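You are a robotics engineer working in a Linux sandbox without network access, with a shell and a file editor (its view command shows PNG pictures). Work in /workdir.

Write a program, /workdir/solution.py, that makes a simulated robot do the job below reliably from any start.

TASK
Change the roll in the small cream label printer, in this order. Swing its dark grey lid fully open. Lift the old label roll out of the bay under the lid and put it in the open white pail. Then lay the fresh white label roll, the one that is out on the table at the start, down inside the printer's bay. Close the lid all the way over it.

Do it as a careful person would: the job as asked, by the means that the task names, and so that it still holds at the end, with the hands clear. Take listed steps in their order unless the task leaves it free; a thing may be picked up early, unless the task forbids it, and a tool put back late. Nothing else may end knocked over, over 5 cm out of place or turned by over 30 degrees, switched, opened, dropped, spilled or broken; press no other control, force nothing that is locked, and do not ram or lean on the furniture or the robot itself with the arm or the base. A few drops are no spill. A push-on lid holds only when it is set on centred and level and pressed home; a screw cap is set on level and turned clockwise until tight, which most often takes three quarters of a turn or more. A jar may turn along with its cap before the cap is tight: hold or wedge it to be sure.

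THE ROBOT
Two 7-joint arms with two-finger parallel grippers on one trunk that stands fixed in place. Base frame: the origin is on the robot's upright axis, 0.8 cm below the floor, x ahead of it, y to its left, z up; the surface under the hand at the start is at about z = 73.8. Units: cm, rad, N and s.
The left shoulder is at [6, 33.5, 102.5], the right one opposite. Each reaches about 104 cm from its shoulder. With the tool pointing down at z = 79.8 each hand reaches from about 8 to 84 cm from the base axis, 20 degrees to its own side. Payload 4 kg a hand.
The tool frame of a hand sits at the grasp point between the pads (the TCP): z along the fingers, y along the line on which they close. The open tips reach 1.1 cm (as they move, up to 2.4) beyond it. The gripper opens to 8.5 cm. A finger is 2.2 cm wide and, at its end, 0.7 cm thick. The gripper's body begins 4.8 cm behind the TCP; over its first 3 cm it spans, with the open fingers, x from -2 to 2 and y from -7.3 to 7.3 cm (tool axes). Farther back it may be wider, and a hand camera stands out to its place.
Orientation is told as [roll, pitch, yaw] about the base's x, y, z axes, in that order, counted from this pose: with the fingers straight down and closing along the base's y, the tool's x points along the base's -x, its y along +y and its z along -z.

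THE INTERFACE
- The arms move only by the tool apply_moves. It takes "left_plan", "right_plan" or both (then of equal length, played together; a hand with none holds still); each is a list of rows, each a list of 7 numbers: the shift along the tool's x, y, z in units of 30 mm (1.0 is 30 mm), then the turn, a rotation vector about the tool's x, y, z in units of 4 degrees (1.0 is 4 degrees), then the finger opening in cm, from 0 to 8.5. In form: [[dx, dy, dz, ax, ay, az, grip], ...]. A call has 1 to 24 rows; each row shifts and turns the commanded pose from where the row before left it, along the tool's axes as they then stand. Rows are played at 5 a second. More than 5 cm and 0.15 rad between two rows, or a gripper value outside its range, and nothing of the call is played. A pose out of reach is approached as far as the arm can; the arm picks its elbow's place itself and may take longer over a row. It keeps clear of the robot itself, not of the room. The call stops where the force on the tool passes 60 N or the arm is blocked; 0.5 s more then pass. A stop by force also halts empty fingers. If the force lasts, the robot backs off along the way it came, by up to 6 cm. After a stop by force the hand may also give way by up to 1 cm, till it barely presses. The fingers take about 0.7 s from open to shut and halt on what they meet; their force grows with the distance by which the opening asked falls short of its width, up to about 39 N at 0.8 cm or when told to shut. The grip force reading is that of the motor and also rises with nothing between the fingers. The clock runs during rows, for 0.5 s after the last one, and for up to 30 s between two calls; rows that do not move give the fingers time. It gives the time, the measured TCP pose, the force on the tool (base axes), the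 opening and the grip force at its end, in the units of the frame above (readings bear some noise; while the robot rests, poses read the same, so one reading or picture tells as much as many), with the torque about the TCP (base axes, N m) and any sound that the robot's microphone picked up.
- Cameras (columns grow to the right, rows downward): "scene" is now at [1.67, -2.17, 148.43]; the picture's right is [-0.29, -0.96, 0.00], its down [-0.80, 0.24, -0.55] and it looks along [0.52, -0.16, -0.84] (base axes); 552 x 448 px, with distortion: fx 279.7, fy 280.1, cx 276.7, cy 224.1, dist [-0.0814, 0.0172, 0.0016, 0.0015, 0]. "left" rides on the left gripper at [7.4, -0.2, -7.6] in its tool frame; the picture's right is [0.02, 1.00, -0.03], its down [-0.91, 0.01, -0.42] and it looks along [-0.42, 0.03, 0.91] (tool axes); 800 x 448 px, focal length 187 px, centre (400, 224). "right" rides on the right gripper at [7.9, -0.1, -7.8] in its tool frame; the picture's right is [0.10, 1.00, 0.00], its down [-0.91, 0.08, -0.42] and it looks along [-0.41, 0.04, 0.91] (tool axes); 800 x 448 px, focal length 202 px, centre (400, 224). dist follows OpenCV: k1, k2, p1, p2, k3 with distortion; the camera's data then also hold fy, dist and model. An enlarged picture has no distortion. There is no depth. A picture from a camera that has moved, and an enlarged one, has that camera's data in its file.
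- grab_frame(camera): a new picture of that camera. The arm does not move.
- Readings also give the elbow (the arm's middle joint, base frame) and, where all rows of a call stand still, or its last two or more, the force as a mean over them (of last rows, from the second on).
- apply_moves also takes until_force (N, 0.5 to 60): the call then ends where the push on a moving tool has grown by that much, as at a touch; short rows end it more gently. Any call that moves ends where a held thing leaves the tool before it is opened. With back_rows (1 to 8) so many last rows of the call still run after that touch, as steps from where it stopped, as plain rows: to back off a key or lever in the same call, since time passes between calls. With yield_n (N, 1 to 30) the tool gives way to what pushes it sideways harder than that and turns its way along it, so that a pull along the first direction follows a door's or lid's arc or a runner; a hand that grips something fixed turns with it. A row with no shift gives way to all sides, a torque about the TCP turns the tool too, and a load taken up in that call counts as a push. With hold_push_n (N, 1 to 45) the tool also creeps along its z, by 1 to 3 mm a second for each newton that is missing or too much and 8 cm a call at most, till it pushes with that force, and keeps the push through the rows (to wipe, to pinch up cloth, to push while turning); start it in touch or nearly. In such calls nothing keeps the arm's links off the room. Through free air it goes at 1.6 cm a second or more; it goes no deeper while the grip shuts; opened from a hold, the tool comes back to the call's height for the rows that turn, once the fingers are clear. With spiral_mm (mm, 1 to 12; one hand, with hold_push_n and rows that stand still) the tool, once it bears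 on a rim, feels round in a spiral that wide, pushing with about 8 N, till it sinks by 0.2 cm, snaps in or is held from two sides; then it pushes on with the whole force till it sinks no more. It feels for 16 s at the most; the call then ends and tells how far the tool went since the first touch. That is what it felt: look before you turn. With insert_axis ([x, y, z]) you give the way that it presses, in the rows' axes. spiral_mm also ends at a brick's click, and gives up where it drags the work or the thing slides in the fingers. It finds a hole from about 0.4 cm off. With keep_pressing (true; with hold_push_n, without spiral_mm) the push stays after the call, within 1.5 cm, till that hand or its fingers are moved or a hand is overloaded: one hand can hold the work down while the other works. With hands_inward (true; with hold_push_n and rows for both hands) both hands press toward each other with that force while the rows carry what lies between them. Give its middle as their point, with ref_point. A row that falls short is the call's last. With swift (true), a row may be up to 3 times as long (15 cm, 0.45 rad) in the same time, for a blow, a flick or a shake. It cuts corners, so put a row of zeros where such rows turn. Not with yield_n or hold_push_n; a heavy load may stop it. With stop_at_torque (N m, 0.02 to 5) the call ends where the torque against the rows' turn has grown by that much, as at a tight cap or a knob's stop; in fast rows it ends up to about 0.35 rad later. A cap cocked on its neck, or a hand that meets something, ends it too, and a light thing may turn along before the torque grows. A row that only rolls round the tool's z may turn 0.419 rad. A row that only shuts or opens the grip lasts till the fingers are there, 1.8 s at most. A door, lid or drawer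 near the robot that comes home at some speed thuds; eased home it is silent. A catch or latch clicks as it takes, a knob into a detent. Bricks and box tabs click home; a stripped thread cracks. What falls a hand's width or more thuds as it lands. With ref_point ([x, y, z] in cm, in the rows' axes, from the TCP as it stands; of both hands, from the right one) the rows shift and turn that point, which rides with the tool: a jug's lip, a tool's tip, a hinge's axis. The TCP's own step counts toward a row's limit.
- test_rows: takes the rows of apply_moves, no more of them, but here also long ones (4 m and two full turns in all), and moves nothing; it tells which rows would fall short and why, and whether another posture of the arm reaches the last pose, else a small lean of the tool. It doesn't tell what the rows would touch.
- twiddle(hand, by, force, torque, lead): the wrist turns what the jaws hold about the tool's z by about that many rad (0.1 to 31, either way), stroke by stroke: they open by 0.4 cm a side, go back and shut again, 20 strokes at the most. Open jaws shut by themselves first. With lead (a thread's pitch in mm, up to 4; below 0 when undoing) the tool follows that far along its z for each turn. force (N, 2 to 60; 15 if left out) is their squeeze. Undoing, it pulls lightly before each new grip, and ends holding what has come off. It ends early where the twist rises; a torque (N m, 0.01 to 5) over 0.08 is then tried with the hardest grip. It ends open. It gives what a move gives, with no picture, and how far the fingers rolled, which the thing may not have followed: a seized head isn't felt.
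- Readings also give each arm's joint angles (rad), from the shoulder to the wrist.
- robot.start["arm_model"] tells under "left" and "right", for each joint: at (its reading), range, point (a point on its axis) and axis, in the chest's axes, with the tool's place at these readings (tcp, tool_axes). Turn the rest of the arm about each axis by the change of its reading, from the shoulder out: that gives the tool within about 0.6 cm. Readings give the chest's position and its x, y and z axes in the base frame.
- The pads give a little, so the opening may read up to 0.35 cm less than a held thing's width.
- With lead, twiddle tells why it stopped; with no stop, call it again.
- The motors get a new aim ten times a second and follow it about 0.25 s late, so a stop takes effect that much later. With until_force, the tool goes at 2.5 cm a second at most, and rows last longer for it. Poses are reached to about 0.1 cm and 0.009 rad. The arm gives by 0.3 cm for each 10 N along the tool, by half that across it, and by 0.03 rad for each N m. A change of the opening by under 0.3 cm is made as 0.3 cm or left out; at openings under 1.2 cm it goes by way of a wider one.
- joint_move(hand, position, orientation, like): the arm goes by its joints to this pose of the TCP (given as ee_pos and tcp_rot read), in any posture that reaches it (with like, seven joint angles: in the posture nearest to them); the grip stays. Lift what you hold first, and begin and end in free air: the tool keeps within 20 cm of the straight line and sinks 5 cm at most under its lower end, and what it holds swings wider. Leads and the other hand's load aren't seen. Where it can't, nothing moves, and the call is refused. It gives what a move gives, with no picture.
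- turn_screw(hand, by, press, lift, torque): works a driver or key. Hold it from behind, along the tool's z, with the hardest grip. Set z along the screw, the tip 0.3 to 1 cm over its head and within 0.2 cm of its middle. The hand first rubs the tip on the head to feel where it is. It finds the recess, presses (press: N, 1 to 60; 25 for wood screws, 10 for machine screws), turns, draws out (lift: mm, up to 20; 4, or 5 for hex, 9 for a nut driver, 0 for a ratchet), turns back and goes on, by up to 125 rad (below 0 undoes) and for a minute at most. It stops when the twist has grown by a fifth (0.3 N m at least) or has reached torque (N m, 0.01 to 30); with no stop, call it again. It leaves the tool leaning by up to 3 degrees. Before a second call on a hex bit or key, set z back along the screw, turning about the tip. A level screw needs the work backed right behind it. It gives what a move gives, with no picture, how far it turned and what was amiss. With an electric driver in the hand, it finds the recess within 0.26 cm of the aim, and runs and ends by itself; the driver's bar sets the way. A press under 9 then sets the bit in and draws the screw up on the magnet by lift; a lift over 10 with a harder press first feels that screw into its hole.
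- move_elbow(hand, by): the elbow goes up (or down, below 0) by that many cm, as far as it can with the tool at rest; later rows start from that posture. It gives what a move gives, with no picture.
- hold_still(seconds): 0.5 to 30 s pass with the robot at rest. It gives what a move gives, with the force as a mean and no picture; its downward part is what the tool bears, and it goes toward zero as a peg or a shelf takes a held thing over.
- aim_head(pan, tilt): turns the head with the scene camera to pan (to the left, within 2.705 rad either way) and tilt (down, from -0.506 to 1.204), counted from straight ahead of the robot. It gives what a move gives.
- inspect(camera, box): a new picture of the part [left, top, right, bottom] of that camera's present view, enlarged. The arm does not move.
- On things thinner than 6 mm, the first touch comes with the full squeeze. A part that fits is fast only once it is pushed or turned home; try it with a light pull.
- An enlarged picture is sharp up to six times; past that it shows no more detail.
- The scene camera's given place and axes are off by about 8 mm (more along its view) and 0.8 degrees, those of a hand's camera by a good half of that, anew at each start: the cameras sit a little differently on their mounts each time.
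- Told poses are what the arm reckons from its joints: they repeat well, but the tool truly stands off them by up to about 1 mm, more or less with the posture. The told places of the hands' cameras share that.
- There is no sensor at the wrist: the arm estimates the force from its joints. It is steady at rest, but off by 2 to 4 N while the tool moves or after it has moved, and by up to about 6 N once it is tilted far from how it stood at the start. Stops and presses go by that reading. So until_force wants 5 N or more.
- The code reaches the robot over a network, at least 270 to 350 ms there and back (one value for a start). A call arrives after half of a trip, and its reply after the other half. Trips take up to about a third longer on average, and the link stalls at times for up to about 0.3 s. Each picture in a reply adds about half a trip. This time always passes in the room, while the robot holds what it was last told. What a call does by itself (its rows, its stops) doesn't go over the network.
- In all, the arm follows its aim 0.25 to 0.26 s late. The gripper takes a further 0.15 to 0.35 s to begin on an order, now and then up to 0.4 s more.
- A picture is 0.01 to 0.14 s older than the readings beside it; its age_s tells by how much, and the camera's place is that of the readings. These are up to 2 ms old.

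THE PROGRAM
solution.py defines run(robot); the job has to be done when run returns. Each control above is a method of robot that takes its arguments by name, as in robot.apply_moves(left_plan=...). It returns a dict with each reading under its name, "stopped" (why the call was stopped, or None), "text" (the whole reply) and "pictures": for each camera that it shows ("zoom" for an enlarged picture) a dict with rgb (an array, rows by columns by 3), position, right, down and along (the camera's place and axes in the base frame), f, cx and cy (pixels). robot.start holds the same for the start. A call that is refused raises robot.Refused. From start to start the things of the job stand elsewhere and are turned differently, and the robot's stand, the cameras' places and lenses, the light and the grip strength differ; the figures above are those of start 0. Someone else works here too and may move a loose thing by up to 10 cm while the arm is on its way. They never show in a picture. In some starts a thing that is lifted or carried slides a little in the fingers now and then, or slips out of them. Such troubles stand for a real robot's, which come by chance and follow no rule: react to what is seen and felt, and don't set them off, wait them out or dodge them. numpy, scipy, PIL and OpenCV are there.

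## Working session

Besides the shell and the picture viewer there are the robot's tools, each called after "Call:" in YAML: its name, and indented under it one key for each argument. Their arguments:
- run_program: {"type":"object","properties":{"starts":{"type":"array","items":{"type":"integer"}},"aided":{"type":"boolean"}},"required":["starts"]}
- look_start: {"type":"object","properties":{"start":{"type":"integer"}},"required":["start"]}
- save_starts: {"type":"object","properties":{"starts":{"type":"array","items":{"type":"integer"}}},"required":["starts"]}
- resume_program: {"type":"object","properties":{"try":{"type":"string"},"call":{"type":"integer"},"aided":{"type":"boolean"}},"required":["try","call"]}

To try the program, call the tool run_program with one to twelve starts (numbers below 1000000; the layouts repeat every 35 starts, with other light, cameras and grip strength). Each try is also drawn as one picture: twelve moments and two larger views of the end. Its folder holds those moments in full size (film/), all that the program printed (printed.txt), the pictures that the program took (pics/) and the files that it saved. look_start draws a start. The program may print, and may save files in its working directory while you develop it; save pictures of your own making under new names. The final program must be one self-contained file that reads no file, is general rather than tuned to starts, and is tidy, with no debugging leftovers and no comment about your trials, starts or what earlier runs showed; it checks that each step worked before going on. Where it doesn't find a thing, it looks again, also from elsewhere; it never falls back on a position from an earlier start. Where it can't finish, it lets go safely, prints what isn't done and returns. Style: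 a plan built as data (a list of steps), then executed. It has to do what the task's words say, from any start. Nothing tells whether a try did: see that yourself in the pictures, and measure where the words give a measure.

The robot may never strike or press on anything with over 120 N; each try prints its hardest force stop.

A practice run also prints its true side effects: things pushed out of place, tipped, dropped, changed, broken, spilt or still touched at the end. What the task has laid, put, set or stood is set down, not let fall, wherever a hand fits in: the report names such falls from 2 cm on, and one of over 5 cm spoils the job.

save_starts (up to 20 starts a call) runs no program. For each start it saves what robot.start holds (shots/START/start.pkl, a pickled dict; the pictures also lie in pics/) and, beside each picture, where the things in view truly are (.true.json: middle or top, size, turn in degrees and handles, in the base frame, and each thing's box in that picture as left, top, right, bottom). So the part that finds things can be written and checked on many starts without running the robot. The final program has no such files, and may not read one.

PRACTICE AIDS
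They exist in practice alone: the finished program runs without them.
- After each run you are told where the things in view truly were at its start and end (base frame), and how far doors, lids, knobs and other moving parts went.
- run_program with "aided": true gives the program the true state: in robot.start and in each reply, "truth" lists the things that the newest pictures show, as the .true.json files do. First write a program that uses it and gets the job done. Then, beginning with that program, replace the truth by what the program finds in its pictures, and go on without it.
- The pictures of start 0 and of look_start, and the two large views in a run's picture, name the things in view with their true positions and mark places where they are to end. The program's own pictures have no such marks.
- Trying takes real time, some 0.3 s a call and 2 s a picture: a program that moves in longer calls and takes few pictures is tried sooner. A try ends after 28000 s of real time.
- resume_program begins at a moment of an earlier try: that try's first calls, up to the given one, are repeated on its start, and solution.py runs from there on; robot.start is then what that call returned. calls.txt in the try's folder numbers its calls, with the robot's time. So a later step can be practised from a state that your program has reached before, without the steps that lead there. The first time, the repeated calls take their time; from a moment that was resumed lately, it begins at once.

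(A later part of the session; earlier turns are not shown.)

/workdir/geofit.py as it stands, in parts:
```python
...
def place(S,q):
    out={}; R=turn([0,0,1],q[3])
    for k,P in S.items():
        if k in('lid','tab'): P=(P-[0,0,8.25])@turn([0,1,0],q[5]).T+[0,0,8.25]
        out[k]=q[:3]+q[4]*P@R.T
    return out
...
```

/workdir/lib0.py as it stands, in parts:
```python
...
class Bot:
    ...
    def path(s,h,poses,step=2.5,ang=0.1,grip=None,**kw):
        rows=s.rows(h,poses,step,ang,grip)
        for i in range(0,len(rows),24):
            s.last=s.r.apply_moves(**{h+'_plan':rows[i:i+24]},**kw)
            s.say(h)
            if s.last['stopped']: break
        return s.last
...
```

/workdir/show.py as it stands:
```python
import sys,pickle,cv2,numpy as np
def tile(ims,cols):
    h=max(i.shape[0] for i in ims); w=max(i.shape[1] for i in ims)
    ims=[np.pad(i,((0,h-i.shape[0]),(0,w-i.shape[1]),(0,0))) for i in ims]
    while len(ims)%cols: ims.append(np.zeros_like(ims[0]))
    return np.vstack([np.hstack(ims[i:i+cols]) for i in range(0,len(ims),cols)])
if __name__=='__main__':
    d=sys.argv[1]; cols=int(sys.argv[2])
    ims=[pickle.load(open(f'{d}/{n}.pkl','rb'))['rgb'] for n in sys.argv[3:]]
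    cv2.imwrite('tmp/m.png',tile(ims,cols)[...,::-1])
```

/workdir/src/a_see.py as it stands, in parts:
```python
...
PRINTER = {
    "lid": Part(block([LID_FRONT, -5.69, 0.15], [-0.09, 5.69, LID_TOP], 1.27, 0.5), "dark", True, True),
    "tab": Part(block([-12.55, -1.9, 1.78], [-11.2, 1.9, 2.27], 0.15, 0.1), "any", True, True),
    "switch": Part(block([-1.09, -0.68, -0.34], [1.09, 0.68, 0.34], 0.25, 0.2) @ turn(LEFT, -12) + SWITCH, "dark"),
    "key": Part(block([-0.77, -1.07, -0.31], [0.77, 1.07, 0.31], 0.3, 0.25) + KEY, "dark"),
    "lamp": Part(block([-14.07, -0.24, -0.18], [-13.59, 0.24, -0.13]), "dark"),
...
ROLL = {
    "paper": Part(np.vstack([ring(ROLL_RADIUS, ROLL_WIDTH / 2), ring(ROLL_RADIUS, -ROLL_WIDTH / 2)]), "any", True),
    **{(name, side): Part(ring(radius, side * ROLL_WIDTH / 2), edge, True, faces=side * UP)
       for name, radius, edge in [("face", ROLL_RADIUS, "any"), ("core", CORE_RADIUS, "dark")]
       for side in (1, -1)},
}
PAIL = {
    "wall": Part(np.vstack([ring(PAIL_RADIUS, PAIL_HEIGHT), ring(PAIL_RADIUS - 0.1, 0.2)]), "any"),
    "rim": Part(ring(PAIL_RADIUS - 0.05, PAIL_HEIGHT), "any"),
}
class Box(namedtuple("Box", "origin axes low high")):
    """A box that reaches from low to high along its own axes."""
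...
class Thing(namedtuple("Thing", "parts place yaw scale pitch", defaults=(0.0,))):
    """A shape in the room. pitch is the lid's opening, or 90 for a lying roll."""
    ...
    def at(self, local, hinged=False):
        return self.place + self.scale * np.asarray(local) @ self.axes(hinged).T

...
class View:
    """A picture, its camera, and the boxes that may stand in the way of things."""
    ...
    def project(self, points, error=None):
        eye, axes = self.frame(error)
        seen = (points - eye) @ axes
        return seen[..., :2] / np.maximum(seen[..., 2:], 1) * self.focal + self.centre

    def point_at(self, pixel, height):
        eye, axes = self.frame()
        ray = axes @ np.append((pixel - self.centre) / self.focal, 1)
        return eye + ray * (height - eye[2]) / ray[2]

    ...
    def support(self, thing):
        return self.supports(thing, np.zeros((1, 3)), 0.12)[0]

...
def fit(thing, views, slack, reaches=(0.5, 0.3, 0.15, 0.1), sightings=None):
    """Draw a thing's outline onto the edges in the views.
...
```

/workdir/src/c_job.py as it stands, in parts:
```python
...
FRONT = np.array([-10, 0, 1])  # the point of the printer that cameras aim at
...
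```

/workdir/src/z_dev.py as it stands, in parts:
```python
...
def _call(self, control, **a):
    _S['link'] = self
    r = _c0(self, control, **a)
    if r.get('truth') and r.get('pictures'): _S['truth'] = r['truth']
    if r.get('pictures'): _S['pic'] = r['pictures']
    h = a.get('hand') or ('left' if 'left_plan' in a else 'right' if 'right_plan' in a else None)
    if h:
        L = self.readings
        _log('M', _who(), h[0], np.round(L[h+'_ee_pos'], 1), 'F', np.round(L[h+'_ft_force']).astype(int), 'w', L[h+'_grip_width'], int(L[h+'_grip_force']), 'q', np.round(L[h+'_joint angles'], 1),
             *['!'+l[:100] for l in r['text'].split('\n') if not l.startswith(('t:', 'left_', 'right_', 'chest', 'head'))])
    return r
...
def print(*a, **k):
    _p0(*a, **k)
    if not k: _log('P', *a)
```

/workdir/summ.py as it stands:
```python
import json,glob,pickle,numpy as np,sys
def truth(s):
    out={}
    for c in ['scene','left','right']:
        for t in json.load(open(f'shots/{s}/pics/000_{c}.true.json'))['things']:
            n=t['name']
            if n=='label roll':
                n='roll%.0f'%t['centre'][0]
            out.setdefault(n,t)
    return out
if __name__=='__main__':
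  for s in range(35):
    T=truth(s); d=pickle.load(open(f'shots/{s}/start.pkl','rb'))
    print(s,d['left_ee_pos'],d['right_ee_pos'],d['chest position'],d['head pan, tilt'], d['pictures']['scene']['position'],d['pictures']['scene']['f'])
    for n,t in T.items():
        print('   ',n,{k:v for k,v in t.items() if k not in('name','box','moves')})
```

```bash
cd /workdir && grep -v " M " runs/010_start3/log.txt | cut -c1-175 | sed 's/  */ /g'; echo; grep -n "swing" runs/010_start3/log.txt | head -32 | sed 's/  */ /g' | cut -c1-170
```

```text
16 V 1 measure_printer/sweep/sight scene printer sup 0.89 [83.1 2.9 89.8] yaw -5.4 s 1.000 p -0.6 err [-1.72 1.04 3.6 ] lid -0.0
22 V 2 _run_code/measure_printer/sight left printer sup 0.89 [84.3 2.2 87.1] yaw -6.3 s 1.000 p -1.3 err [-0.5 0.29 0.85] lid -0.0
28 V 3 _run_code/measure_printer/sight left printer sup 0.91 [84.2 1.8 86.6] yaw -6.4 s 1.000 p 0.7 err [-0.58 -0.11 0.37] lid -0.0
34 V 4 _run_code/measure_printer/sight left printer sup 0.94 [84.6 2.3 86.4] yaw -6.3 s 1.000 p -0.1 err [-0.21 0.4 0.19] lid -0.0
46 V 5 _run_code/measure_printer/sight right printer sup 0.91 [84.4 2.5 86.9] yaw -5.9 s 1.000 p -1.2 err [-0.37 0.63 0.75] lid -0.0
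51 V 6 _run_code/measure_printer/sight right printer sup 0.91 [84.7 2.4 86.6] yaw -5.6 s 1.000 p 1.8 err [-0.06 0.48 0.36] lid -0.0
57 V 7 _run_code/measure_printer/sight right printer sup 0.89 [84.1 2.3 86.5] yaw -5.7 s 1.000 p -0.0 err [-0.66 0.42 0.34] lid -0.0
57 V 8 _run_code/measure_printer/<genexpr> scene printer sup 0.90 [84.8 2. 86.2] yaw -6.0 s 1.034 p -0.4 err [ 0.04 0.09 -0.03] lid -0.0
57 V 9 _run_code/measure_printer/<genexpr> left printer sup 0.88 [84.8 2. 86.2] yaw -6.0 s 1.034 p -0.4 err [ 0.04 0.09 -0.03] lid -0.0
57 V 10 _run_code/measure_printer/<genexpr> left printer sup 0.87 [84.8 2. 86.2] yaw -6.0 s 1.034 p -0.4 err [ 0.04 0.09 -0.03] lid -0.0
57 V 11 _run_code/measure_printer/<genexpr> left printer sup 0.90 [84.8 2. 86.2] yaw -6.0 s 1.034 p -0.4 err [ 0.04 0.09 -0.03] lid -0.0
57 V 12 _run_code/measure_printer/<genexpr> right printer sup 0.93 [84.8 2. 86.2] yaw -6.0 s 1.034 p -0.4 err [ 0.04 0.09 -0.03] lid -0.0
57 V 13 _run_code/measure_printer/<genexpr> right printer sup 0.88 [84.8 2. 86.2] yaw -6.0 s 1.034 p -0.4 err [ 0.04 0.09 -0.03] lid -0.0
57 V 14 _run_code/measure_printer/<genexpr> right printer sup 0.89 [84.8 2. 86.2] yaw -6.0 s 1.034 p -0.4 err [ 0.04 0.09 -0.03] lid -0.0
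67 V 15 spot/sweep/sight scene pail sup 0.93 [ 32.2 -36.6 77.6] yaw 0.0 s 1.006 p 0.0 err [ 0.13 -0.37 -0.25] -24.0 0
71 V 16 spot/sweep/sight scene roll sup 0.02 [82.8 1.1 80.8] yaw 235.1 s 1.034 p 90.0 err [ 4.58 -1.48 -1.99] -6.0 90
71 V 17 spot/sweep/sight scene roll sup 0.36 [70.3 0.2 80.9] yaw 160.6 s 1.034 p 90.0 err [-7.88 -2.35 -1.91] -6.0 90
71 V 18 spot/sweep/sight scene roll sup 0.91 [37.1 25.5 81. ] yaw -2.0 s 1.034 p 0.0 err [-0.17 -0.03 0.09] 103.0 0
84 V 19 find/look/sight left printer sup 0.90 [84.9 2. 86.2] yaw -6.0 s 1.034 p 0.1 err [ 0.06 0.1 -0.02] lid -0.0
96 V 20 swing/approach/confirmed right printer sup 0.91 [84.8 2. 86.2] yaw -6.0 s 1.034 p 0.1 err [-0.04 0.06 -0.02] lid -0.0
149 V 21 find/look/sight left printer sup 0.94 [85. 2.2 86.1] yaw -6.0 s 1.034 p 22.8 err [ 0.05 0.07 -0.08] lid 21.3
154 V 22 swing/approach/confirmed left printer sup 0.86 [84.9 2.2 86.1] yaw -6.0 s 1.034 p 22.8 err [ 0.02 0.08 -0.08] lid 21.3
170 V 23 find/look/sight left printer sup 0.83 [85.1 2.2 86.4] yaw -6.0 s 1.034 p 53.6 err [0.06 0.01 0.18] lid 54.2
174 V 24 swing/approach/confirmed left printer sup 0.86 [85. 2.2 86.4] yaw -6.0 s 1.034 p 53.6 err [-0. 0. 0.18] lid 54.2
190 V 25 find/look/sight left printer sup 0.94 [85.3 2.2 86.2] yaw -5.9 s 1.034 p 104.0 err [0.03 0.05 0. ] lid 105.0
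203 V 26 find/look/sight right roll sup 0.94 [78.6 2.9 82.9] yaw 84.1 s 1.034 p 90.0 err [-0.03 0. 0.14] -6.0 90
208 V 27 grab/approach/confirmed right roll sup 0.96 [78.6 2.9 82.9] yaw 83.9 s 1.034 p 90.0 err [-0.05 0.01 0.12] -6.0 90
223 V 28 find/look/sight right pail sup 0.06 [ 31.4 -35.6 77.6] yaw 0.0 s 1.005 p 0.0 err [-0.67 0.57 -0.26] -24.0 0
223 V 29 find/look/sight right pail sup 0.00 [ 21. -29.8 77.6] yaw 0.0 s 1.006 p 0.0 err [-11.07 6.43 -0.25] -24.0 0
223 V 30 find/look/sight right pail sup 0.00 [ 20.5 -43.3 77.6] yaw 0.0 s 1.006 p 0.0 err [-11.57 -7.07 -0.25] -24.0 0
227 V 31 find/look/sight right pail sup 0.98 [ 32.1 -36.1 77.6] yaw 0.0 s 1.019 p 0.0 err [-0.05 0.06 -0.16] -24.0 0
231 V 32 set_in_pail/approach/confirmed right pail sup 0.97 [ 31.9 -36.2 77.6] yaw 0.0 s 1.019 p 0.0 err [-0.17 -0.01 -0.16] -24.0 0
234 V 33 set_in_pail/regauge/confirmed right roll sup 0.94 [ 32.4 -36.3 93.7] yaw -93.1 s 1.034 p 90.0 err [-0.01 0.01 0.14] 177.0 90
254 V 34 find/look/sight right pail sup 0.97 [ 31.9 -36.2 77.6] yaw 0.0 s 1.017 p 0.0 err [-0.23 -0.01 -0.17] -24.0 0
254 V 35 _run_code/old_roll_is_in_pail/sight right roll sup 0.88 [ 32.4 -36.3 81.8] yaw 87.4 s 1.034 p 90.0 err [ 0.06 -0. 0.03] 177.0 90
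265 V 36 find/look/sight left roll sup 0.98 [37.3 25.5 80.9] yaw -0.8 s 1.034 p 0.0 err [0.04 0.05 0. ] 103.0 0
273 V 37 grab/approach/confirmed left roll sup 0.91 [37.3 25.6 80.8] yaw -1.5 s 1.034 p 0.0 err [ 0.04 0.07 -0.11] 103.0 0
296 V 38 find/look/sight left roll sup 0.94 [59.9 27.9 81.4] yaw 264.3 s 1.034 p 90.0 err [-0.01 0.09 0.07] 174.0 90
300 V 39 grab/approach/confirmed left roll sup 0.89 [59.9 27.9 81.3] yaw 264.4 s 1.034 p 90.0 err [0.01 0.08 0.01] 174.0 90
313 V 40 lay_in_bay/approach/confirmed left printer sup 0.96 [85.3 2.2 86.2] yaw -5.9 s 1.034 p 104.0 err [ 0.04 -0.01 0. ] lid 105.0
315 V 41 lay_in_bay/regauge/confirmed left roll sup 0.96 [78.7 3. 90.2] yaw -95.7 s 1.034 p 90.0 err [0.03 0.06 0.1 ] 176.0 90
329 V 42 find/look/sight left printer sup 0.94 [85.3 2.2 86.2] yaw -6.0 s 1.034 p 103.9 err [0.04 0.01 0. ] lid 105.0
329 V 43 _run_code/fresh_roll_is_in_bay/sight left roll sup 0.95 [79.3 2.8 82.9] yaw 83.8 s 1.034 p 90.0 err [-0.03 0.01 0.12] 174.0 90
333 V 44 find/look/sight left printer sup 0.94 [85.3 2.2 86.2] yaw -6.0 s 1.034 p 104.2 err [0.03 0.03 0.03] lid 105.0
338 V 45 swing/approach/confirmed left printer sup 0.82 [85.4 2.2 86.2] yaw -6.0 s 1.034 p 104.2 err [ 0.08 -0.03 0.03] lid 105.0
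354 V 46 find/look/sight left printer sup 0.81 [85.3 2.2 86.3] yaw -6.1 s 1.034 p 51.7 err [0.04 0.03 0.13] lid 52.3
359 V 47 swing/approach/confirmed left printer sup 0.85 [85.3 2.2 86.3] yaw -6.1 s 1.034 p 51.7 err [0.04 0.01 0.13] lid 52.3
374 V 48 find/look/sight left printer sup 0.90 [85.4 2.3 86. ] yaw -5.9 s 1.034 p 8.0 err [ 0.02 0.09 -0.15] lid 5.8
379 V 49 press_lid_home/approach/confirmed left printer sup 0.96 [85.3 2.3 86. ] yaw -5.9 s 1.034 p 8.0 err [-0.08 0.08 -0.15] lid 5.8
393 V 50 find/look/sight left printer sup 0.89 [85.4 2.3 86.2] yaw -5.9 s 1.034 p -0.4 err [-0. 0.05 0.02] lid -0.0
403 P The roll is changed.

35:92 M open_lid/swing/grip r [ 52. -52. 115.] F [1 0 0] w 5.51 0 q [-0.5 0.3 -0. 1.1 -0.1 1.5 0.4] !right joints allow a turn about the tool's z of: [3.665, -2.793]
36:96 M swing/approach/travel r [69.7 3.5 92.6] F [1 0 0] w 5.51 0 q [ 0.7 0.9 0.1 1. 0.4 0.9 -0.9] !right joints allow a turn about the tool's z of: [2.793, -4.189]
37:96 V 20 swing/approach/confirmed right printer sup 0.91 [84.8 2. 86.2] yaw -6.0 s 1.034 p 0.1 err [-0.04 0.06 -0.02] lid -0.0
38:98 M swing/approach/go r [69.6 3.5 92. ] F [1 0 0] w 5.51 0 q [ 0.7 0.9 0.1 1. 0.4 0.9 -0.9] !right joints allow a turn about the tool's z of: [2.793, -4.363]
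39:100 M open_lid/swing/go r [70.9 3.5 89.6] F [ 1 0 -1] w 5.51 0 q [ 0.7 0.9 0.1 1. 0.4 0.9 -0.9] !right joints allow a turn about the tool's z of: [2.793, -4.363]
40:102 M swing/seize/grip r [70.9 3.4 89.6] F [ 0 -1 -1] w 4.11 52 q [ 0.7 0.9 0.1 1. 0.4 0.9 -0.9] !right joints allow a turn about the tool's z of: [2.793, -4.363]
41:104 M swing/hold_down/grip l [ 52. 52. 115.] F [ 1 -2 1] w 0.0 41 q [-0.6 0.3 -0.2 1.1 0. 1.5 0.4] !left joints allow a turn about the tool's z of: [3.316, -3.665]
42:108 M swing/hold_down/travel l [72.3 21.9 91.9] F [ 0 -1 3] w 0.0 41 q [-0.4 1.4 -0.8 0.5 -0.4 1.6 1.8] !left joints allow a turn about the tool's z of: [1.396, -4.887
43:114 M swing/hold_down/go l [71.2 11. 89. ] F [1 0 3] w 0.0 41 q [-0.3 1.4 -0.8 0.7 -0.4 1.3 1.8] !left joints allow a turn about the tool's z of: [1.396, -5.061]
44:115 M swing/hold_down/go l [71. 9.9 88.3] F [-1 -2 4] w 0.0 41 q [-0.3 1.4 -0.8 0.8 -0.4 1.3 1.8] !left joints allow a turn about the tool's z of: [1.396, -5.061]
56:132 M open_lid/swing r [72.4 3.2 93.8] F [-2 -5 -2] w 4.11 51 q [ 0.7 0.9 0.1 0.9 0.4 1. -0.9] !right joints allow a turn about the tool's z of: [2.618, -4.189]
57:136 M open_lid/swing l [72.6 21.6 93.2] F [ 0 -3 4] w 0.0 41 q [-0.4 1.4 -0.8 0.4 -0.4 1.7 1.8] !left joints allow a turn about the tool's z of: [1.396, -4.887]
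58:138 M open_lid/swing/grip r [72.5 3.4 94. ] F [ 1 1 -2] w 5.58 0 q [ 0.7 0.9 0.1 0.9 0.4 1. -0.9] !right joints allow a turn about the tool's z of: [2.618, -4.189]
59:139 M open_lid/swing/nudge r [71.1 3.6 97. ] F [ 2 0 -2] w 5.58 0 q [ 0.7 0.9 0.1 0.9 0.4 1. -0.9] !right joints allow a turn about the tool's z of: [2.618, -4.189]
64:152 M open_lid/swing/grip l [ 64.7 5.1 104.3] F [1 0 1] w 5.58 0 q [ 0.8 0.6 0.5 1.3 -0.2 1. -0.1] !left joints allow a turn about the tool's z of: [3.665, -3.316]
65:154 M swing/approach/travel l [71.3 3.6 97.1] F [ 1 -1 2] w 5.58 0 q [ 0.8 0.7 0.5 1.2 -0.2 0.8 -0.2] !left joints allow a turn about the tool's z of: [3.84, -3.316]
66:154 V 22 swing/approach/confirmed left printer sup 0.86 [84.9 2.2 86.1] yaw -6.0 s 1.034 p 22.8 err [ 0.02 0.08 -0.08] lid 21.3
67:157 M swing/approach/go l [71.6 3.6 96.6] F [ 0 -2 0] w 5.58 0 q [ 0.8 0.7 0.5 1.2 -0.2 0.7 -0.2] !left joints allow a turn about the tool's z of: [4.014, -3.316]
68:159 M open_lid/swing/go l [72.8 3.4 94. ] F [ 0 -2 -1] w 5.58 0 q [ 0.7 0.8 0.5 1.2 -0.2 0.7 -0.2] !left joints allow a turn about the tool's z of: [4.014, -3.316]
69:161 M swing/seize/grip l [72.8 3.4 94. ] F [-2 -2 2] w 4.11 51 q [ 0.7 0.8 0.5 1.2 -0.2 0.7 -0.2] !left joints allow a turn about the tool's z of: [4.014, -3.316]
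70:164 M open_lid/swing l [77.9 2.9 98.8] F [-2 1 0] w 4.11 51 q [ 0.7 0.9 0.5 0.9 -0.2 0.9 -0.2] !left joints allow a turn about the tool's z of: [3.665, -3.142]
71:166 M open_lid/swing/grip l [78. 2.8 98.8] F [ 1 -2 1] w 5.51 0 q [ 0.7 0.9 0.5 0.9 -0.2 0.8 -0.2] !left joints allow a turn about the tool's z of: [3.665, -3.142]
72:167 M open_lid/swing/nudge l [ 76.4 3.1 101.8] F [ 0 -2 0] w 5.51 0 q [ 0.7 0.8 0.5 1. -0.2 0.9 -0.2] !left joints allow a turn about the tool's z of: [3.665, -3.142]
75:172 M open_lid/swing/grip l [ 65. 5.2 104.3] F [ 1 -1 0] w 5.51 0 q [ 0.8 0.6 0.5 1.2 -0.2 1. -0.1] !left joints allow a turn about the tool's z of: [3.665, -3.316]
76:174 M swing/approach/travel l [ 77.5 3.1 102.4] F [ 0 -1 0] w 5.51 0 q [ 0.6 0.8 0.5 0.8 -0.2 1. -0.2] !left joints allow a turn about the tool's z of: [3.665, -3.142]
77:174 V 24 swing/approach/confirmed left printer sup 0.86 [85. 2.2 86.4] yaw -6.0 s 1.034 p 53.6 err [-0. 0. 0.18] lid 54.2
78:176 M swing/approach/go l [ 77.7 2.9 102.1] F [ 1 -2 0] w 5.51 0 q [ 0.6 0.8 0.5 0.8 -0.2 1. -0.2] !left joints allow a turn about the tool's z of: [3.665, -3.142]
79:178 M open_lid/swing/go l [79. 2.8 99.5] F [ 1 -1 2] w 5.51 0 q [ 0.6 0.9 0.5 0.8 -0.2 0.9 -0.2] !left joints allow a turn about the tool's z of: [3.665, -3.142]
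80:179 M swing/seize/grip l [79. 2.8 99.6] F [ 1 -1 2] w 4.11 52 q [ 0.6 0.9 0.5 0.8 -0.2 0.9 -0.2] !left joints allow a turn about the tool's z of: [3.665, -3.142]
81:185 M open_lid/swing l [89.4 1.8 99.4] F [-1 -1 0] w 4.11 52 q [ 0.6 1. 0.5 0.8 -0.2 0.5 -0.3] !left joints allow a turn about the tool's z of: [3.84, -3.142]
82:186 M open_lid/swing/grip l [89.5 1.7 99.5] F [ 0 -3 2] w 5.51 0 q [ 0.6 1. 0.5 0.8 -0.2 0.5 -0.3] !left joints allow a turn about the tool's z of: [3.84, -3.142]
83:188 M open_lid/swing/nudge l [ 87.9 1.9 102.4] F [ 2 -2 0] w 5.51 0 q [ 0.6 1. 0.5 0.8 -0.2 0.6 -0.3] !left joints allow a turn about the tool's z of: [3.84, -3.142]
```

View /workdir/runs/010_start3/film.png

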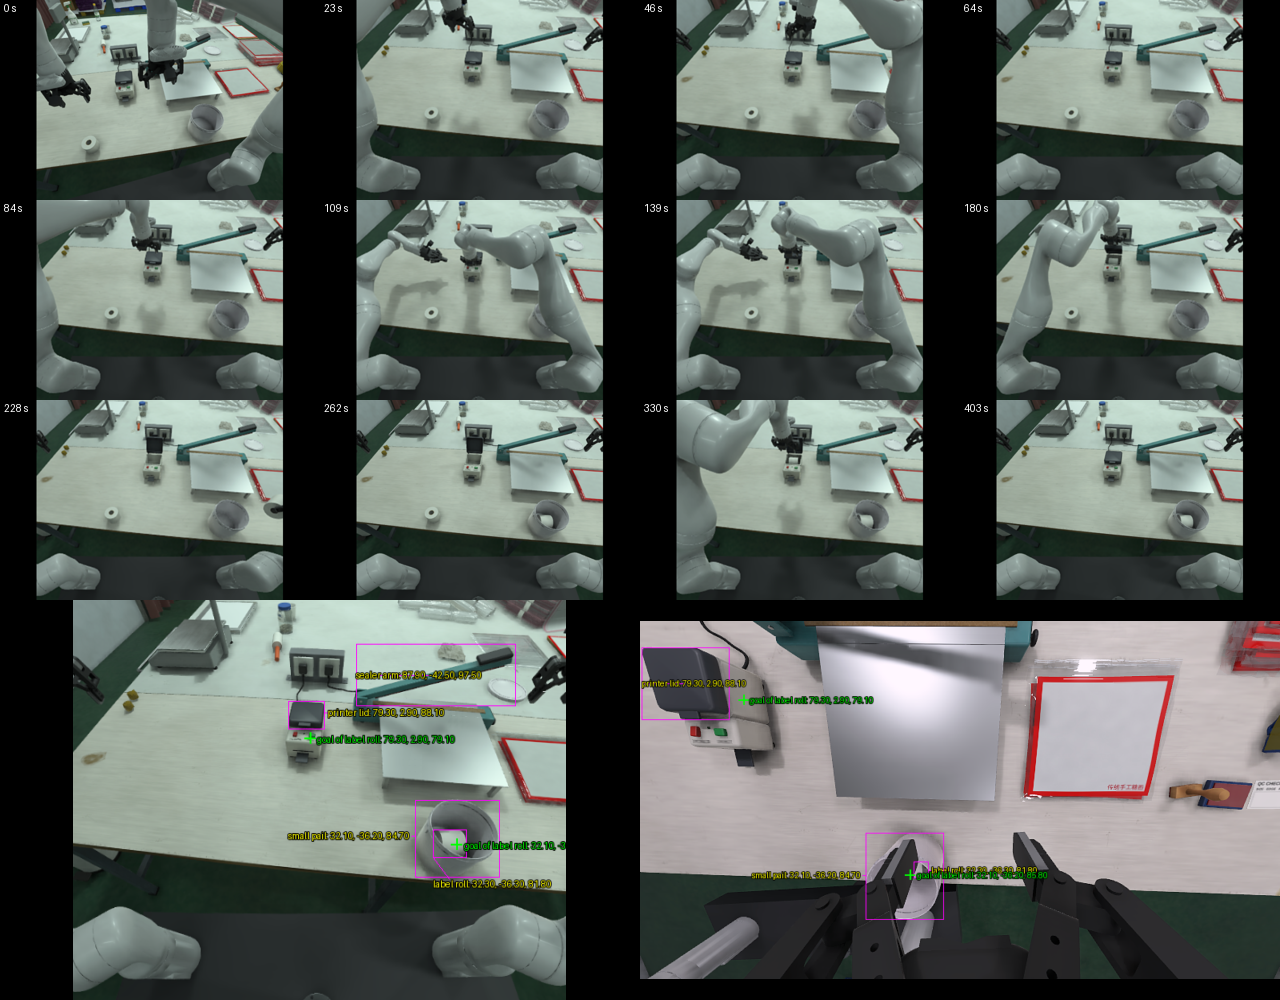

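```bash
cd /workdir && sed -i "s/'chest', 'head'))/'chest', 'head', 'left joints', 'right joints'))/" src/z_dev.py && cat > lg.sh <<'EOF'
#!/bin/sh
# lg.sh RUN pattern
sed -E 's/ !(left|right) joints[^!]*//; s/  */ /g; s/\[ /[/g; s/ \]/]/g; s/_run_code\///' /workdir/runs/$1/log.txt | grep -E "$2"
EOF
chmod +x lg.sh; ./lg.sh 010_start19 . | awk '$1>150' | cut -c1-200 | head -42; echo; ./lg.sh 010_start3 'press' | cut -c1-130
```

```text
153 M take/grab/go r [78.4 0.3 79.7] F [-2 -3 -4] w 6.7 0 q [0.6 1.2 0.1 0.8 0.2 0.8 -0.8]!stopped in row 10 (right hand): the force on the tool changed by as much as was asked; the commanded
154 M take/grab/go r [78.4 0.2 80.] F [0 -2 0] w 6.73 0 q [0.6 1.2 0.1 0.8 0.2 0.8 -0.8]
155 M take/grab/go r [78.3 0.3 79.4] F [-1 -2 3] w 6.77 0 q [0.6 1.2 0.1 0.8 0.2 0.8 -0.8]
157 M grab/seize/grip r [78.2 0.1 79.] F [0 -1 -1] w 5.77 30 q [0.6 1.2 0.1 0.8 0.2 0.8 -0.8]
159 M take/nudge r [78.3 0.2 87.1] F [1 -1 -3] w 5.77 30 q [0.6 1.1 0.1 0.7 0.2 1. -0.7]
163 M find/look/travel r [38.8 -31.7 103.] F [1 0 -3] w 5.77 30 q [0.1 -0.1 0.1 2. 0. 1. -0.]
163 V 27 find/look/sight right pail sup 0.96 [44.8 -31.4 71.7] yaw 0.0 s 0.921 p 0.0 err [0.18 -0.05 -0.] 165.0 0
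167 M set_in_pail/approach/travel r [45.5 -31.4 92.4] F [-2 -2 0] w 5.77 30 q [0.1 0.3 0.1 2. -0. 0.8 0.]
167 V 28 set_in_pail/approach/confirmed right pail sup 0.90 [44.4 -31.5 71.7] yaw 0.0 s 0.921 p 0.0 err [-0.16 -0.07 -0.] 165.0 0
169 M set_in_pail/approach/go r [45.2 -31.5 89.7] F [0 -2 0] w 5.77 30 q [0.1 0.3 0.1 2. -0. 0.7 0.]
169 V 29 set_in_pail/regauge/confirmed right roll sup 0.95 [45.2 -31.6 86.9] yaw -87.5 s 0.940 p 90.0 err [0.1 -0.16 0.23] -180.0 90
174 M set_in_pail/set_down/go r [45.2 -31.5 80.6] F [-1 -1 0] w 5.77 31 q [0.1 0.5 0. 2.1 -0.1 0.4 0.1]
178 M set_in_pail/set_down r [45.3 -31.5 78.3] F [-3 -1 2] w 5.77 30 q [0.1 0.6 0. 2.1 -0.1 0.3 0.1]!stopped in row 14 (right hand): the force on the tool changed by as much as was asked; the commande
179 M set_in_pail/set_down/grip r [45.3 -31.5 78.3] F [-2 0 2] w 6.36 0 q [0.1 0.6 0. 2.1 -0.1 0.3 0.1]
185 M set_in_pail/go r [45.2 -31.4 90.1] F [0 -1 -1] w 6.36 0 q [0.1 0.3 0.1 2. -0. 0.7 0.]
187 M set_in_pail/go r [45.2 -31.5 92.6] F [-1 0 0] w 6.36 0 q [0.1 0.3 0.1 2. -0. 0.8 0.]
189 M find/look/travel r [38.6 -31.6 102.9] F [0 -1 -2] w 6.36 0 q [0.1 -0.1 0.1 2. 0. 1. -0.]
189 V 30 find/look/sight right pail sup 0.96 [44.8 -31.5 71.7] yaw 0.0 s 0.924 p 0.0 err [0.15 -0.05 0.02] 165.0 0
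189 V 31 old_roll_is_in_pail/sight right roll sup 0.91 [44.8 -31.5 75.6] yaw 271.7 s 0.940 p 90.0 err [0.04 -0.04 0.27] -178.0 90
195 M find/look/travel r [78.8 -17.5 93.7] F [0 -2 0] w 6.36 0 q [0.2 1.1 0. 0.5 -0. 1.4 -0.1]
195 V 32 find/look/sight right roll sup 0.45 [113.8 -12.7 74.9] yaw 266.9 s 0.940 p 90.0 err [60.81 -25.27 0.44] -140.0 0
198 M find/look/travel r [83.6 -18.5 92.3] F [-1 -2 2] w 6.36 0 q [0. 1.1 -0.2 0.5 -0.1 1.2 0.7]
198 V 33 find/look/sight right roll sup 0.76 [115.4 -7.6 75.3] yaw 90.4 s 0.940 p 90.0 err [62.4 -20.19 0.8] -140.0 0
201 M take/grab/grip r [83.6 -18.5 92.3] F [-1 -2 2] w 8.51 0 q [0. 1.1 -0.2 0.5 -0.1 1.2 0.7]
204 M grab/approach/travel r [100.5 -11.8 82.2] F [0 -2 -2] w 8.51 0 q [0.4 1.4 0.5 0.5 -0.1 0.3 -0.5]
206 M grab/approach/travel r [100.7 -11.7 83.4] F [-1 -1 -4] w 8.51 0 q [0.4 1.4 0.6 0.5 -0.1 0.3 -0.5]
206 V 34 grab/approach/confirmed right roll sup 0.63 [113.3 -8.7 76.2] yaw 88.6 s 0.940 p 90.0 err [60.33 -21.28 1.66] -140.0 0
209 M grab/approach/go r [102.9 -11.2 84.3] F [2 -4 0] w 8.51 0 q [0.3 1.6 0.6 0.1 -0.1 0.5 -0.5] !right hand out of reach, approached as far as the arm can: row 5 (row 5: joint 4 at its end (1 is at
210 M grab/approach/go r [102.9 -11.1 84.3] F [2 -4 0] w 8.51 0 q [0.3 1.6 0.6 0.1 -0.1 0.5 -0.5] !right hand out of reach, approached as far as the arm can: row 1 (row 1: joint 4 at its end (1 is at
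211 M grab/approach/go r [103. -11.2 84.3] F [2 -4 0] w 8.51 0 q [0.3 1.6 0.6 0. -0.1 0.5 -0.6] !right hand out of reach, approached as far as the arm can: row 1 (row 1: joint 4 at its end (1 is at
211 P Trying to lay the fresh roll in the bay: the right hand was held up on its way.
213 M back_off/nudge r [102.9 -11.1 89.2] F [0 -3 -2] w 8.51 0 q [0.3 1.5 0.6 0. -0.2 0.6 -0.5]
216 M find/look/travel r [78.2 -16.6 95.1] F [1 -2 -2] w 8.51 0 q [0.3 1. 0.2 0.5 -0.2 1.4 -0.1]
216 V 35 find/look/sight right roll sup 0.56 [109.5 -12.1 75.8] yaw 253.5 s 0.940 p 90.0 err [56.47 -24.66 1.29] -140.0 0
216 V 36 find/look/sight right roll sup 0.42 [108.7 -4.8 76.8] yaw 277.1 s 0.940 p 90.0 err [55.75 -17.43 2.3] -140.0 0
220 M find/look/travel r [83.2 -17.9 93.3] F [-1 -2 0] w 8.51 0 q [0.1 1.1 -0. 0.5 -0.3 1.3 0.8]
220 V 37 find/look/sight right roll sup 0.74 [115.1 -7.8 75.6] yaw 89.8 s 0.940 p 90.0 err [62.07 -20.42 1.12] -140.0 0
222 M take/grab/grip r [83.2 -17.9 93.4] F [-1 -2 0] w 8.51 0 q [0.1 1.1 -0. 0.5 -0.3 1.3 0.8]
225 M grab/approach/travel r [100.6 -11.8 83.4] F [-1 -4 -3] w 8.51 0 q [0.4 1.4 0.7 0.5 -0.4 0.3 -0.4]
225 V 38 grab/approach/confirmed right roll sup 0.65 [113.4 -8.5 76.9] yaw 87.3 s 0.940 p 90.0 err [60.36 -21.14 2.35] -140.0 0
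228 M grab/approach/go r [102.7 -11.1 83.8] F [-2 -2 -1] w 8.51 0 q [0.3 1.6 0.8 0. -0.3 0.6 -0.6] !right hand out of reach, approached as far as the arm can: row 6 (row 6: joint 4 at its end (1 is at
229 M grab/approach/go r [102.8 -11.2 83.7] F [-2 -3 -1] w 8.51 0 q [0.3 1.6 0.8 0. -0.3 0.6 -0.6] !right hand out of reach, approached as far as the arm can: row 1 (row 1: joint 4 at its end (1 is at

116 M hold_down/press/nudge l [71. 9.8 88.] F [-2 -2 3] w 0.0 41 q [-0.3 1.4 -0.8 0.8 -0.4 1.3 1.8]
117 M hold_down/press/nudge l [71. 9.7 88.] F [-1 0 7] w 0.0 41 q [-0.3 1.4 -0.8 0.8 -0.4 1.3 1.8]
118 M hold_down/press/nudge l [71. 9.7 88.] F [-2 2 12] w 0.0 41 q [-0.3 1.4 -0.8 0.8 -0.4 1.3 1.8]
119 M hold_down/press/nudge l [71. 9.7 88.] F [-1 2 16] w 0.0 41 q [-0.3 1.4 -0.8 0.8 -0.4 1.3 1.9]
120 M hold_down/press/nudge l [71. 9.7 87.9] F [-3 3 21] w 0.0 41 q [-0.3 1.4 -0.8 0.8 -0.4 1.3 1.9]
122 M hold_down/press/nudge l [71. 9.7 87.9] F [-2 0 24] w 0.0 41 q [-0.3 1.4 -0.8 0.8 -0.4 1.3 1.9]
123 M hold_down/press/nudge l [71. 9.7 87.9] F [-3 3 29] w 0.0 41 q [-0.3 1.4 -0.8 0.8 -0.4 1.3 1.9]
124 M hold_down/press/nudge l [71. 9.7 87.9] F [-2 4 31] w 0.0 41 q [-0.3 1.4 -0.8 0.8 -0.4 1.3 1.9]
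125 M hold_down/press/nudge l [71. 9.7 87.9] F [-4 4 34] w 0.0 41 q [-0.3 1.4 -0.8 0.8 -0.4 1.3 1.9]
126 M hold_down/press/nudge l [71. 9.7 87.9] F [-2 2 35] w 0.0 42 q [-0.3 1.4 -0.8 0.8 -0.4 1.3 1.9]
127 M hold_down/press/nudge l [71. 9.7 87.9] F [-1 3 37] w 0.0 41 q [-0.3 1.4 -0.8 0.8 -0.4 1.3 1.9]
377 M press_lid_home/grip l [65.3 5.4 104.4] F [0 -1 0] w 0.0 37 q [0.9 0.6 0.7 1.2 -0.4 1. -0.]
379 M press_lid_home/approach/travel l [75.9 3.2 96.] F [1 -1 1] w 0.0 37 q [0.7 1. 0.6 0.8 -0.5 1.2 -0.1]
379 V 49 press_lid_home/approach/confirmed left printer sup 0.96 [85.3 2.3 86.] yaw -5.9 s 1.034 p 8.0 err [-0.08 0.08 -0.15] lid 
381 M press_lid_home/approach/go l [75.8 3.3 95.3] F [0 0 1] w 0.0 36 q [0.7 1. 0.6 0.8 -0.5 1.1 -0.1]
383 M press_lid_home/go l [75.8 3.2 93.1] F [1 0 1] w 0.0 37 q [0.7 1. 0.6 0.8 -0.5 1.1 -0.1]
384 M press_lid_home/press/nudge l [75.9 3.2 92.8] F [1 -1 1] w 0.0 37 q [0.7 1. 0.6 0.8 -0.5 1.1 -0.1]
385 M press_lid_home/press/nudge l [75.8 3.2 92.4] F [1 -1 1] w 0.0 37 q [0.7 1. 0.6 0.8 -0.5 1.1 -0.1]
386 M press_lid_home/press/nudge l [75.9 3.1 92.1] F [-1 -1 0] w 0.0 37 q [0.7 1. 0.6 0.8 -0.5 1.1 -0.1]
387 M press_lid_home/press/nudge l [75.8 3.2 91.9] F [1 0 2] w 0.0 41 q [0.7 1. 0.6 0.8 -0.5 1. -0.1]
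388 M press_lid_home/press/nudge l [75.8 3.2 91.6] F [0 0 4] w 0.0 41 q [0.7 1. 0.6 0.8 -0.5 1. -0.1]!heard: click
389 M press_lid_home/nudge l [75.8 3.3 96.1] F [-1 -1 0] w 0.0 37 q [0.7 1. 0.6 0.8 -0.4 1.1 -0.2]
```

```bash
cd /workdir && ./lg.sh 010_start19 'spot|grab/go' | head -9 | cut -c1-170; cat > vs.py <<'EOF'
import sys,cv2
from show import tile
# vs.py cols scale run:n,n ...
ims=[]
for a in sys.argv[3:]:
    r,ns=a.split(':')
    ims+=[cv2.imread(f'runs/{r}/v{int(n):03d}.jpg') for n in ns.split(',')]
f=float(sys.argv[2]); cv2.imwrite('tmp/m.png',cv2.resize(tile(ims,int(sys.argv[1])),None,fx=f,fy=f,interpolation=cv2.INTER_AREA))
EOF
python3 vs.py 3 .62 010_start19:16,17,33 010_start3:28,21,48,23,31,33
```

```text
66 V 15 spot/sweep/sight scene pail sup 0.93 [44.8 -31.6 71.7] yaw 0.0 s 0.918 p 0.0 err [0.16 -0.16 -0.02] 165.0 0
69 V 16 spot/sweep/sight scene roll sup 0.44 [70.6 1.2 74.4] yaw 19.4 s 0.940 p 90.0 err [-8.63 1.05 -1.85] -5.0 90
69 V 17 spot/sweep/sight scene roll sup 0.75 [118.1 -9.2 75.] yaw 84.9 s 0.940 p 90.0 err [38.92 -9.35 -1.23] -5.0 90
136 M take/grab/go r [78.3 0.2 80.4] F [0 -2 2] w 6.81 0 q [0.6 1.2 0.1 0.8 0.2 0.8 -0.8]!stopped in row 10 (right hand): the force on the tool changed by as much as was 
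138 M take/grab/go r [78.3 0.3 80.4] F [-1 -3 2] w 6.81 0 q [0.6 1.2 0.1 0.8 0.2 0.8 -0.8]!stopped in row 3 (right hand): the force on the tool changed by as much as was 
140 M take/grab/go r [78.4 0.3 80.1] F [-1 -2 7] w 6.81 0 q [0.6 1.2 0.1 0.8 0.2 0.8 -0.8]
153 M take/grab/go r [78.4 0.3 79.7] F [-2 -3 -4] w 6.7 0 q [0.6 1.2 0.1 0.8 0.2 0.8 -0.8]!stopped in row 10 (right hand): the force on the tool changed by as much as was
154 M take/grab/go r [78.4 0.2 80.] F [0 -2 0] w 6.73 0 q [0.6 1.2 0.1 0.8 0.2 0.8 -0.8]
155 M take/grab/go r [78.3 0.3 79.4] F [-1 -2 3] w 6.77 0 q [0.6 1.2 0.1 0.8 0.2 0.8 -0.8]
```

View /workdir/tmp/m.png

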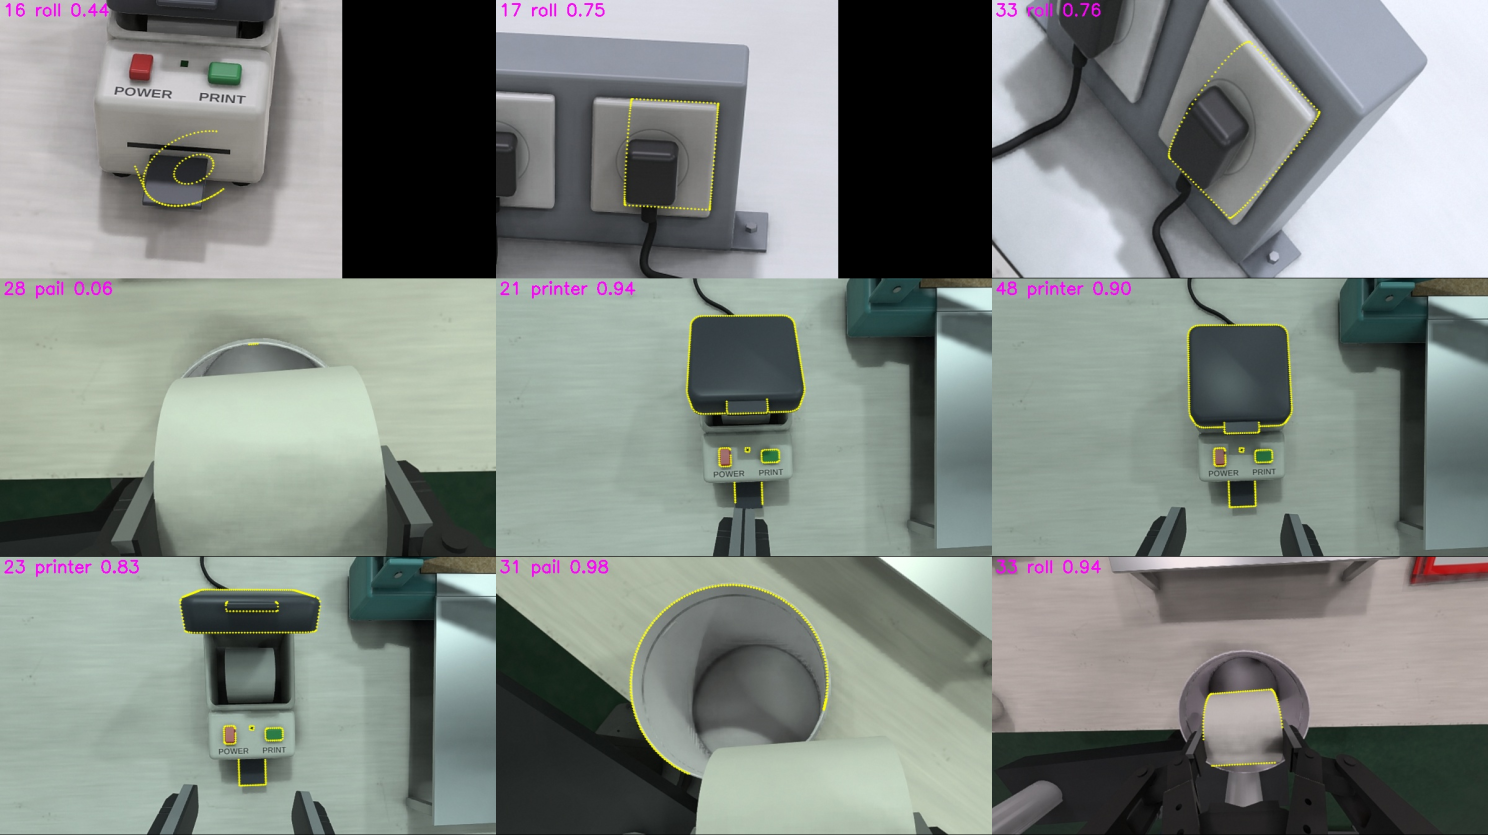

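```bash
cd /workdir && cat > tmp/ld.py <<'EOF'
import sys,pickle,glob,time; sys.path[:0]=['.','src','tmp']
from a_see import *
from show import tile
from t2 import draw
np.set_printoptions(precision=2,suppress=True,linewidth=200)
def load(f):
    d=pickle.load(open(f,'rb')); v=View(dict(d['pic'],rgb=cv2.imdecode(d['pic']['rgb'],1)),d['camera'],d['errors'],[Box(*b) for b in d['screens']])
    return d,v,Thing(dict(printer=PRINTER,roll=ROLL,pail=PAIL)[d['kind']],*d['thing'])
def each(pat,kind,who=''):
    for f in sorted(glob.glob(f'runs/{pat}/v*.pkl')):
        d=pickle.load(open(f,'rb'))
        if d['kind']==kind and who in d['who']: yield (f[5:-4],*load(f))
EOF
cat > tmp/t5.py <<'EOF'
from ld import *
for f,d,v,t in each('010*','printer','look/'):
    L=[x for x in d['truth'] if x['name']=='printer lid'][0]
    z=load('runs/'+f[:-3]+'008.pkl')[2].place[2]
    g=t._replace(place=v.point_at(v.project(t.at(FRONT:=np.array([-10,0,0.]))),z)-t.at(FRONT)+t.place)
    out=[]
    for dp in(-3,0,3):
        p=fit(g._replace(pitch=L['now']+dp),[v],[1,1,0,3,0,5]); out.append((round(p.pitch-L['now'],1).item(),round(float(v.support(p)),2)))
    print(f,L['now'],round(t.pitch-L['now'],1),out,p.place-L['pivot'])
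EOF
python3 tmp/t5.py
```

```text
010_start19/v018 7.2 -0.7 [(-0.1, 0.93), (-0.1, 0.93), (0.0, 0.93)] [ 0.06 -0.07  0.12]
010_start19/v020 56.2 -0.8 [(-0.6, 0.85), (-0.3, 0.84), (2.7, 0.68)] [ 0.08 -0.07  0.12]
010_start19/v022 105.0 -0.1 [(-0.8, 0.95), (-0.7, 0.95), (-0.7, 0.95)] [ 0.16 -0.04  0.12]
010_start3/v019 -0.0 0.1 [(0.2, 0.9), (0.2, 0.9), (0.2, 0.9)] [ 0.06  0.1  -0.03]
010_start3/v021 21.3 1.5 [(0.2, 0.91), (0.2, 0.91), (0.8, 0.91)] [ 0.05  0.07 -0.03]
010_start3/v023 54.2 -0.6 [(-0.3, 0.78), (-0.2, 0.79), (2.5, 0.66)] [ 0.05 -0.01 -0.03]
010_start3/v025 105.0 -1.0 [(-1.0, 0.95), (-0.9, 0.94), (-0.8, 0.94)] [ 0.03  0.04 -0.03]
010_start3/v042 105.0 -1.1 [(-1.1, 0.94), (-1.1, 0.94), (-1.0, 0.94)] [ 0.05  0.01 -0.03]
010_start3/v044 105.0 -0.8 [(-1.1, 0.94), (-1.0, 0.94), (-1.0, 0.94)] [ 0.05  0.03 -0.03]
010_start3/v046 52.3 -0.6 [(-0.2, 0.8), (-0.2, 0.79), (-0.1, 0.81)] [ 0.1   0.01 -0.03]
010_start3/v048 5.8 2.2 [(0.7, 0.9), (0.8, 0.9), (0.8, 0.9)] [ 0.01  0.09 -0.03]
010_start3/v050 -0.0 -0.4 [(0.2, 0.89), (0.2, 0.89), (0.3, 0.89)] [-0.    0.05 -0.03]
```

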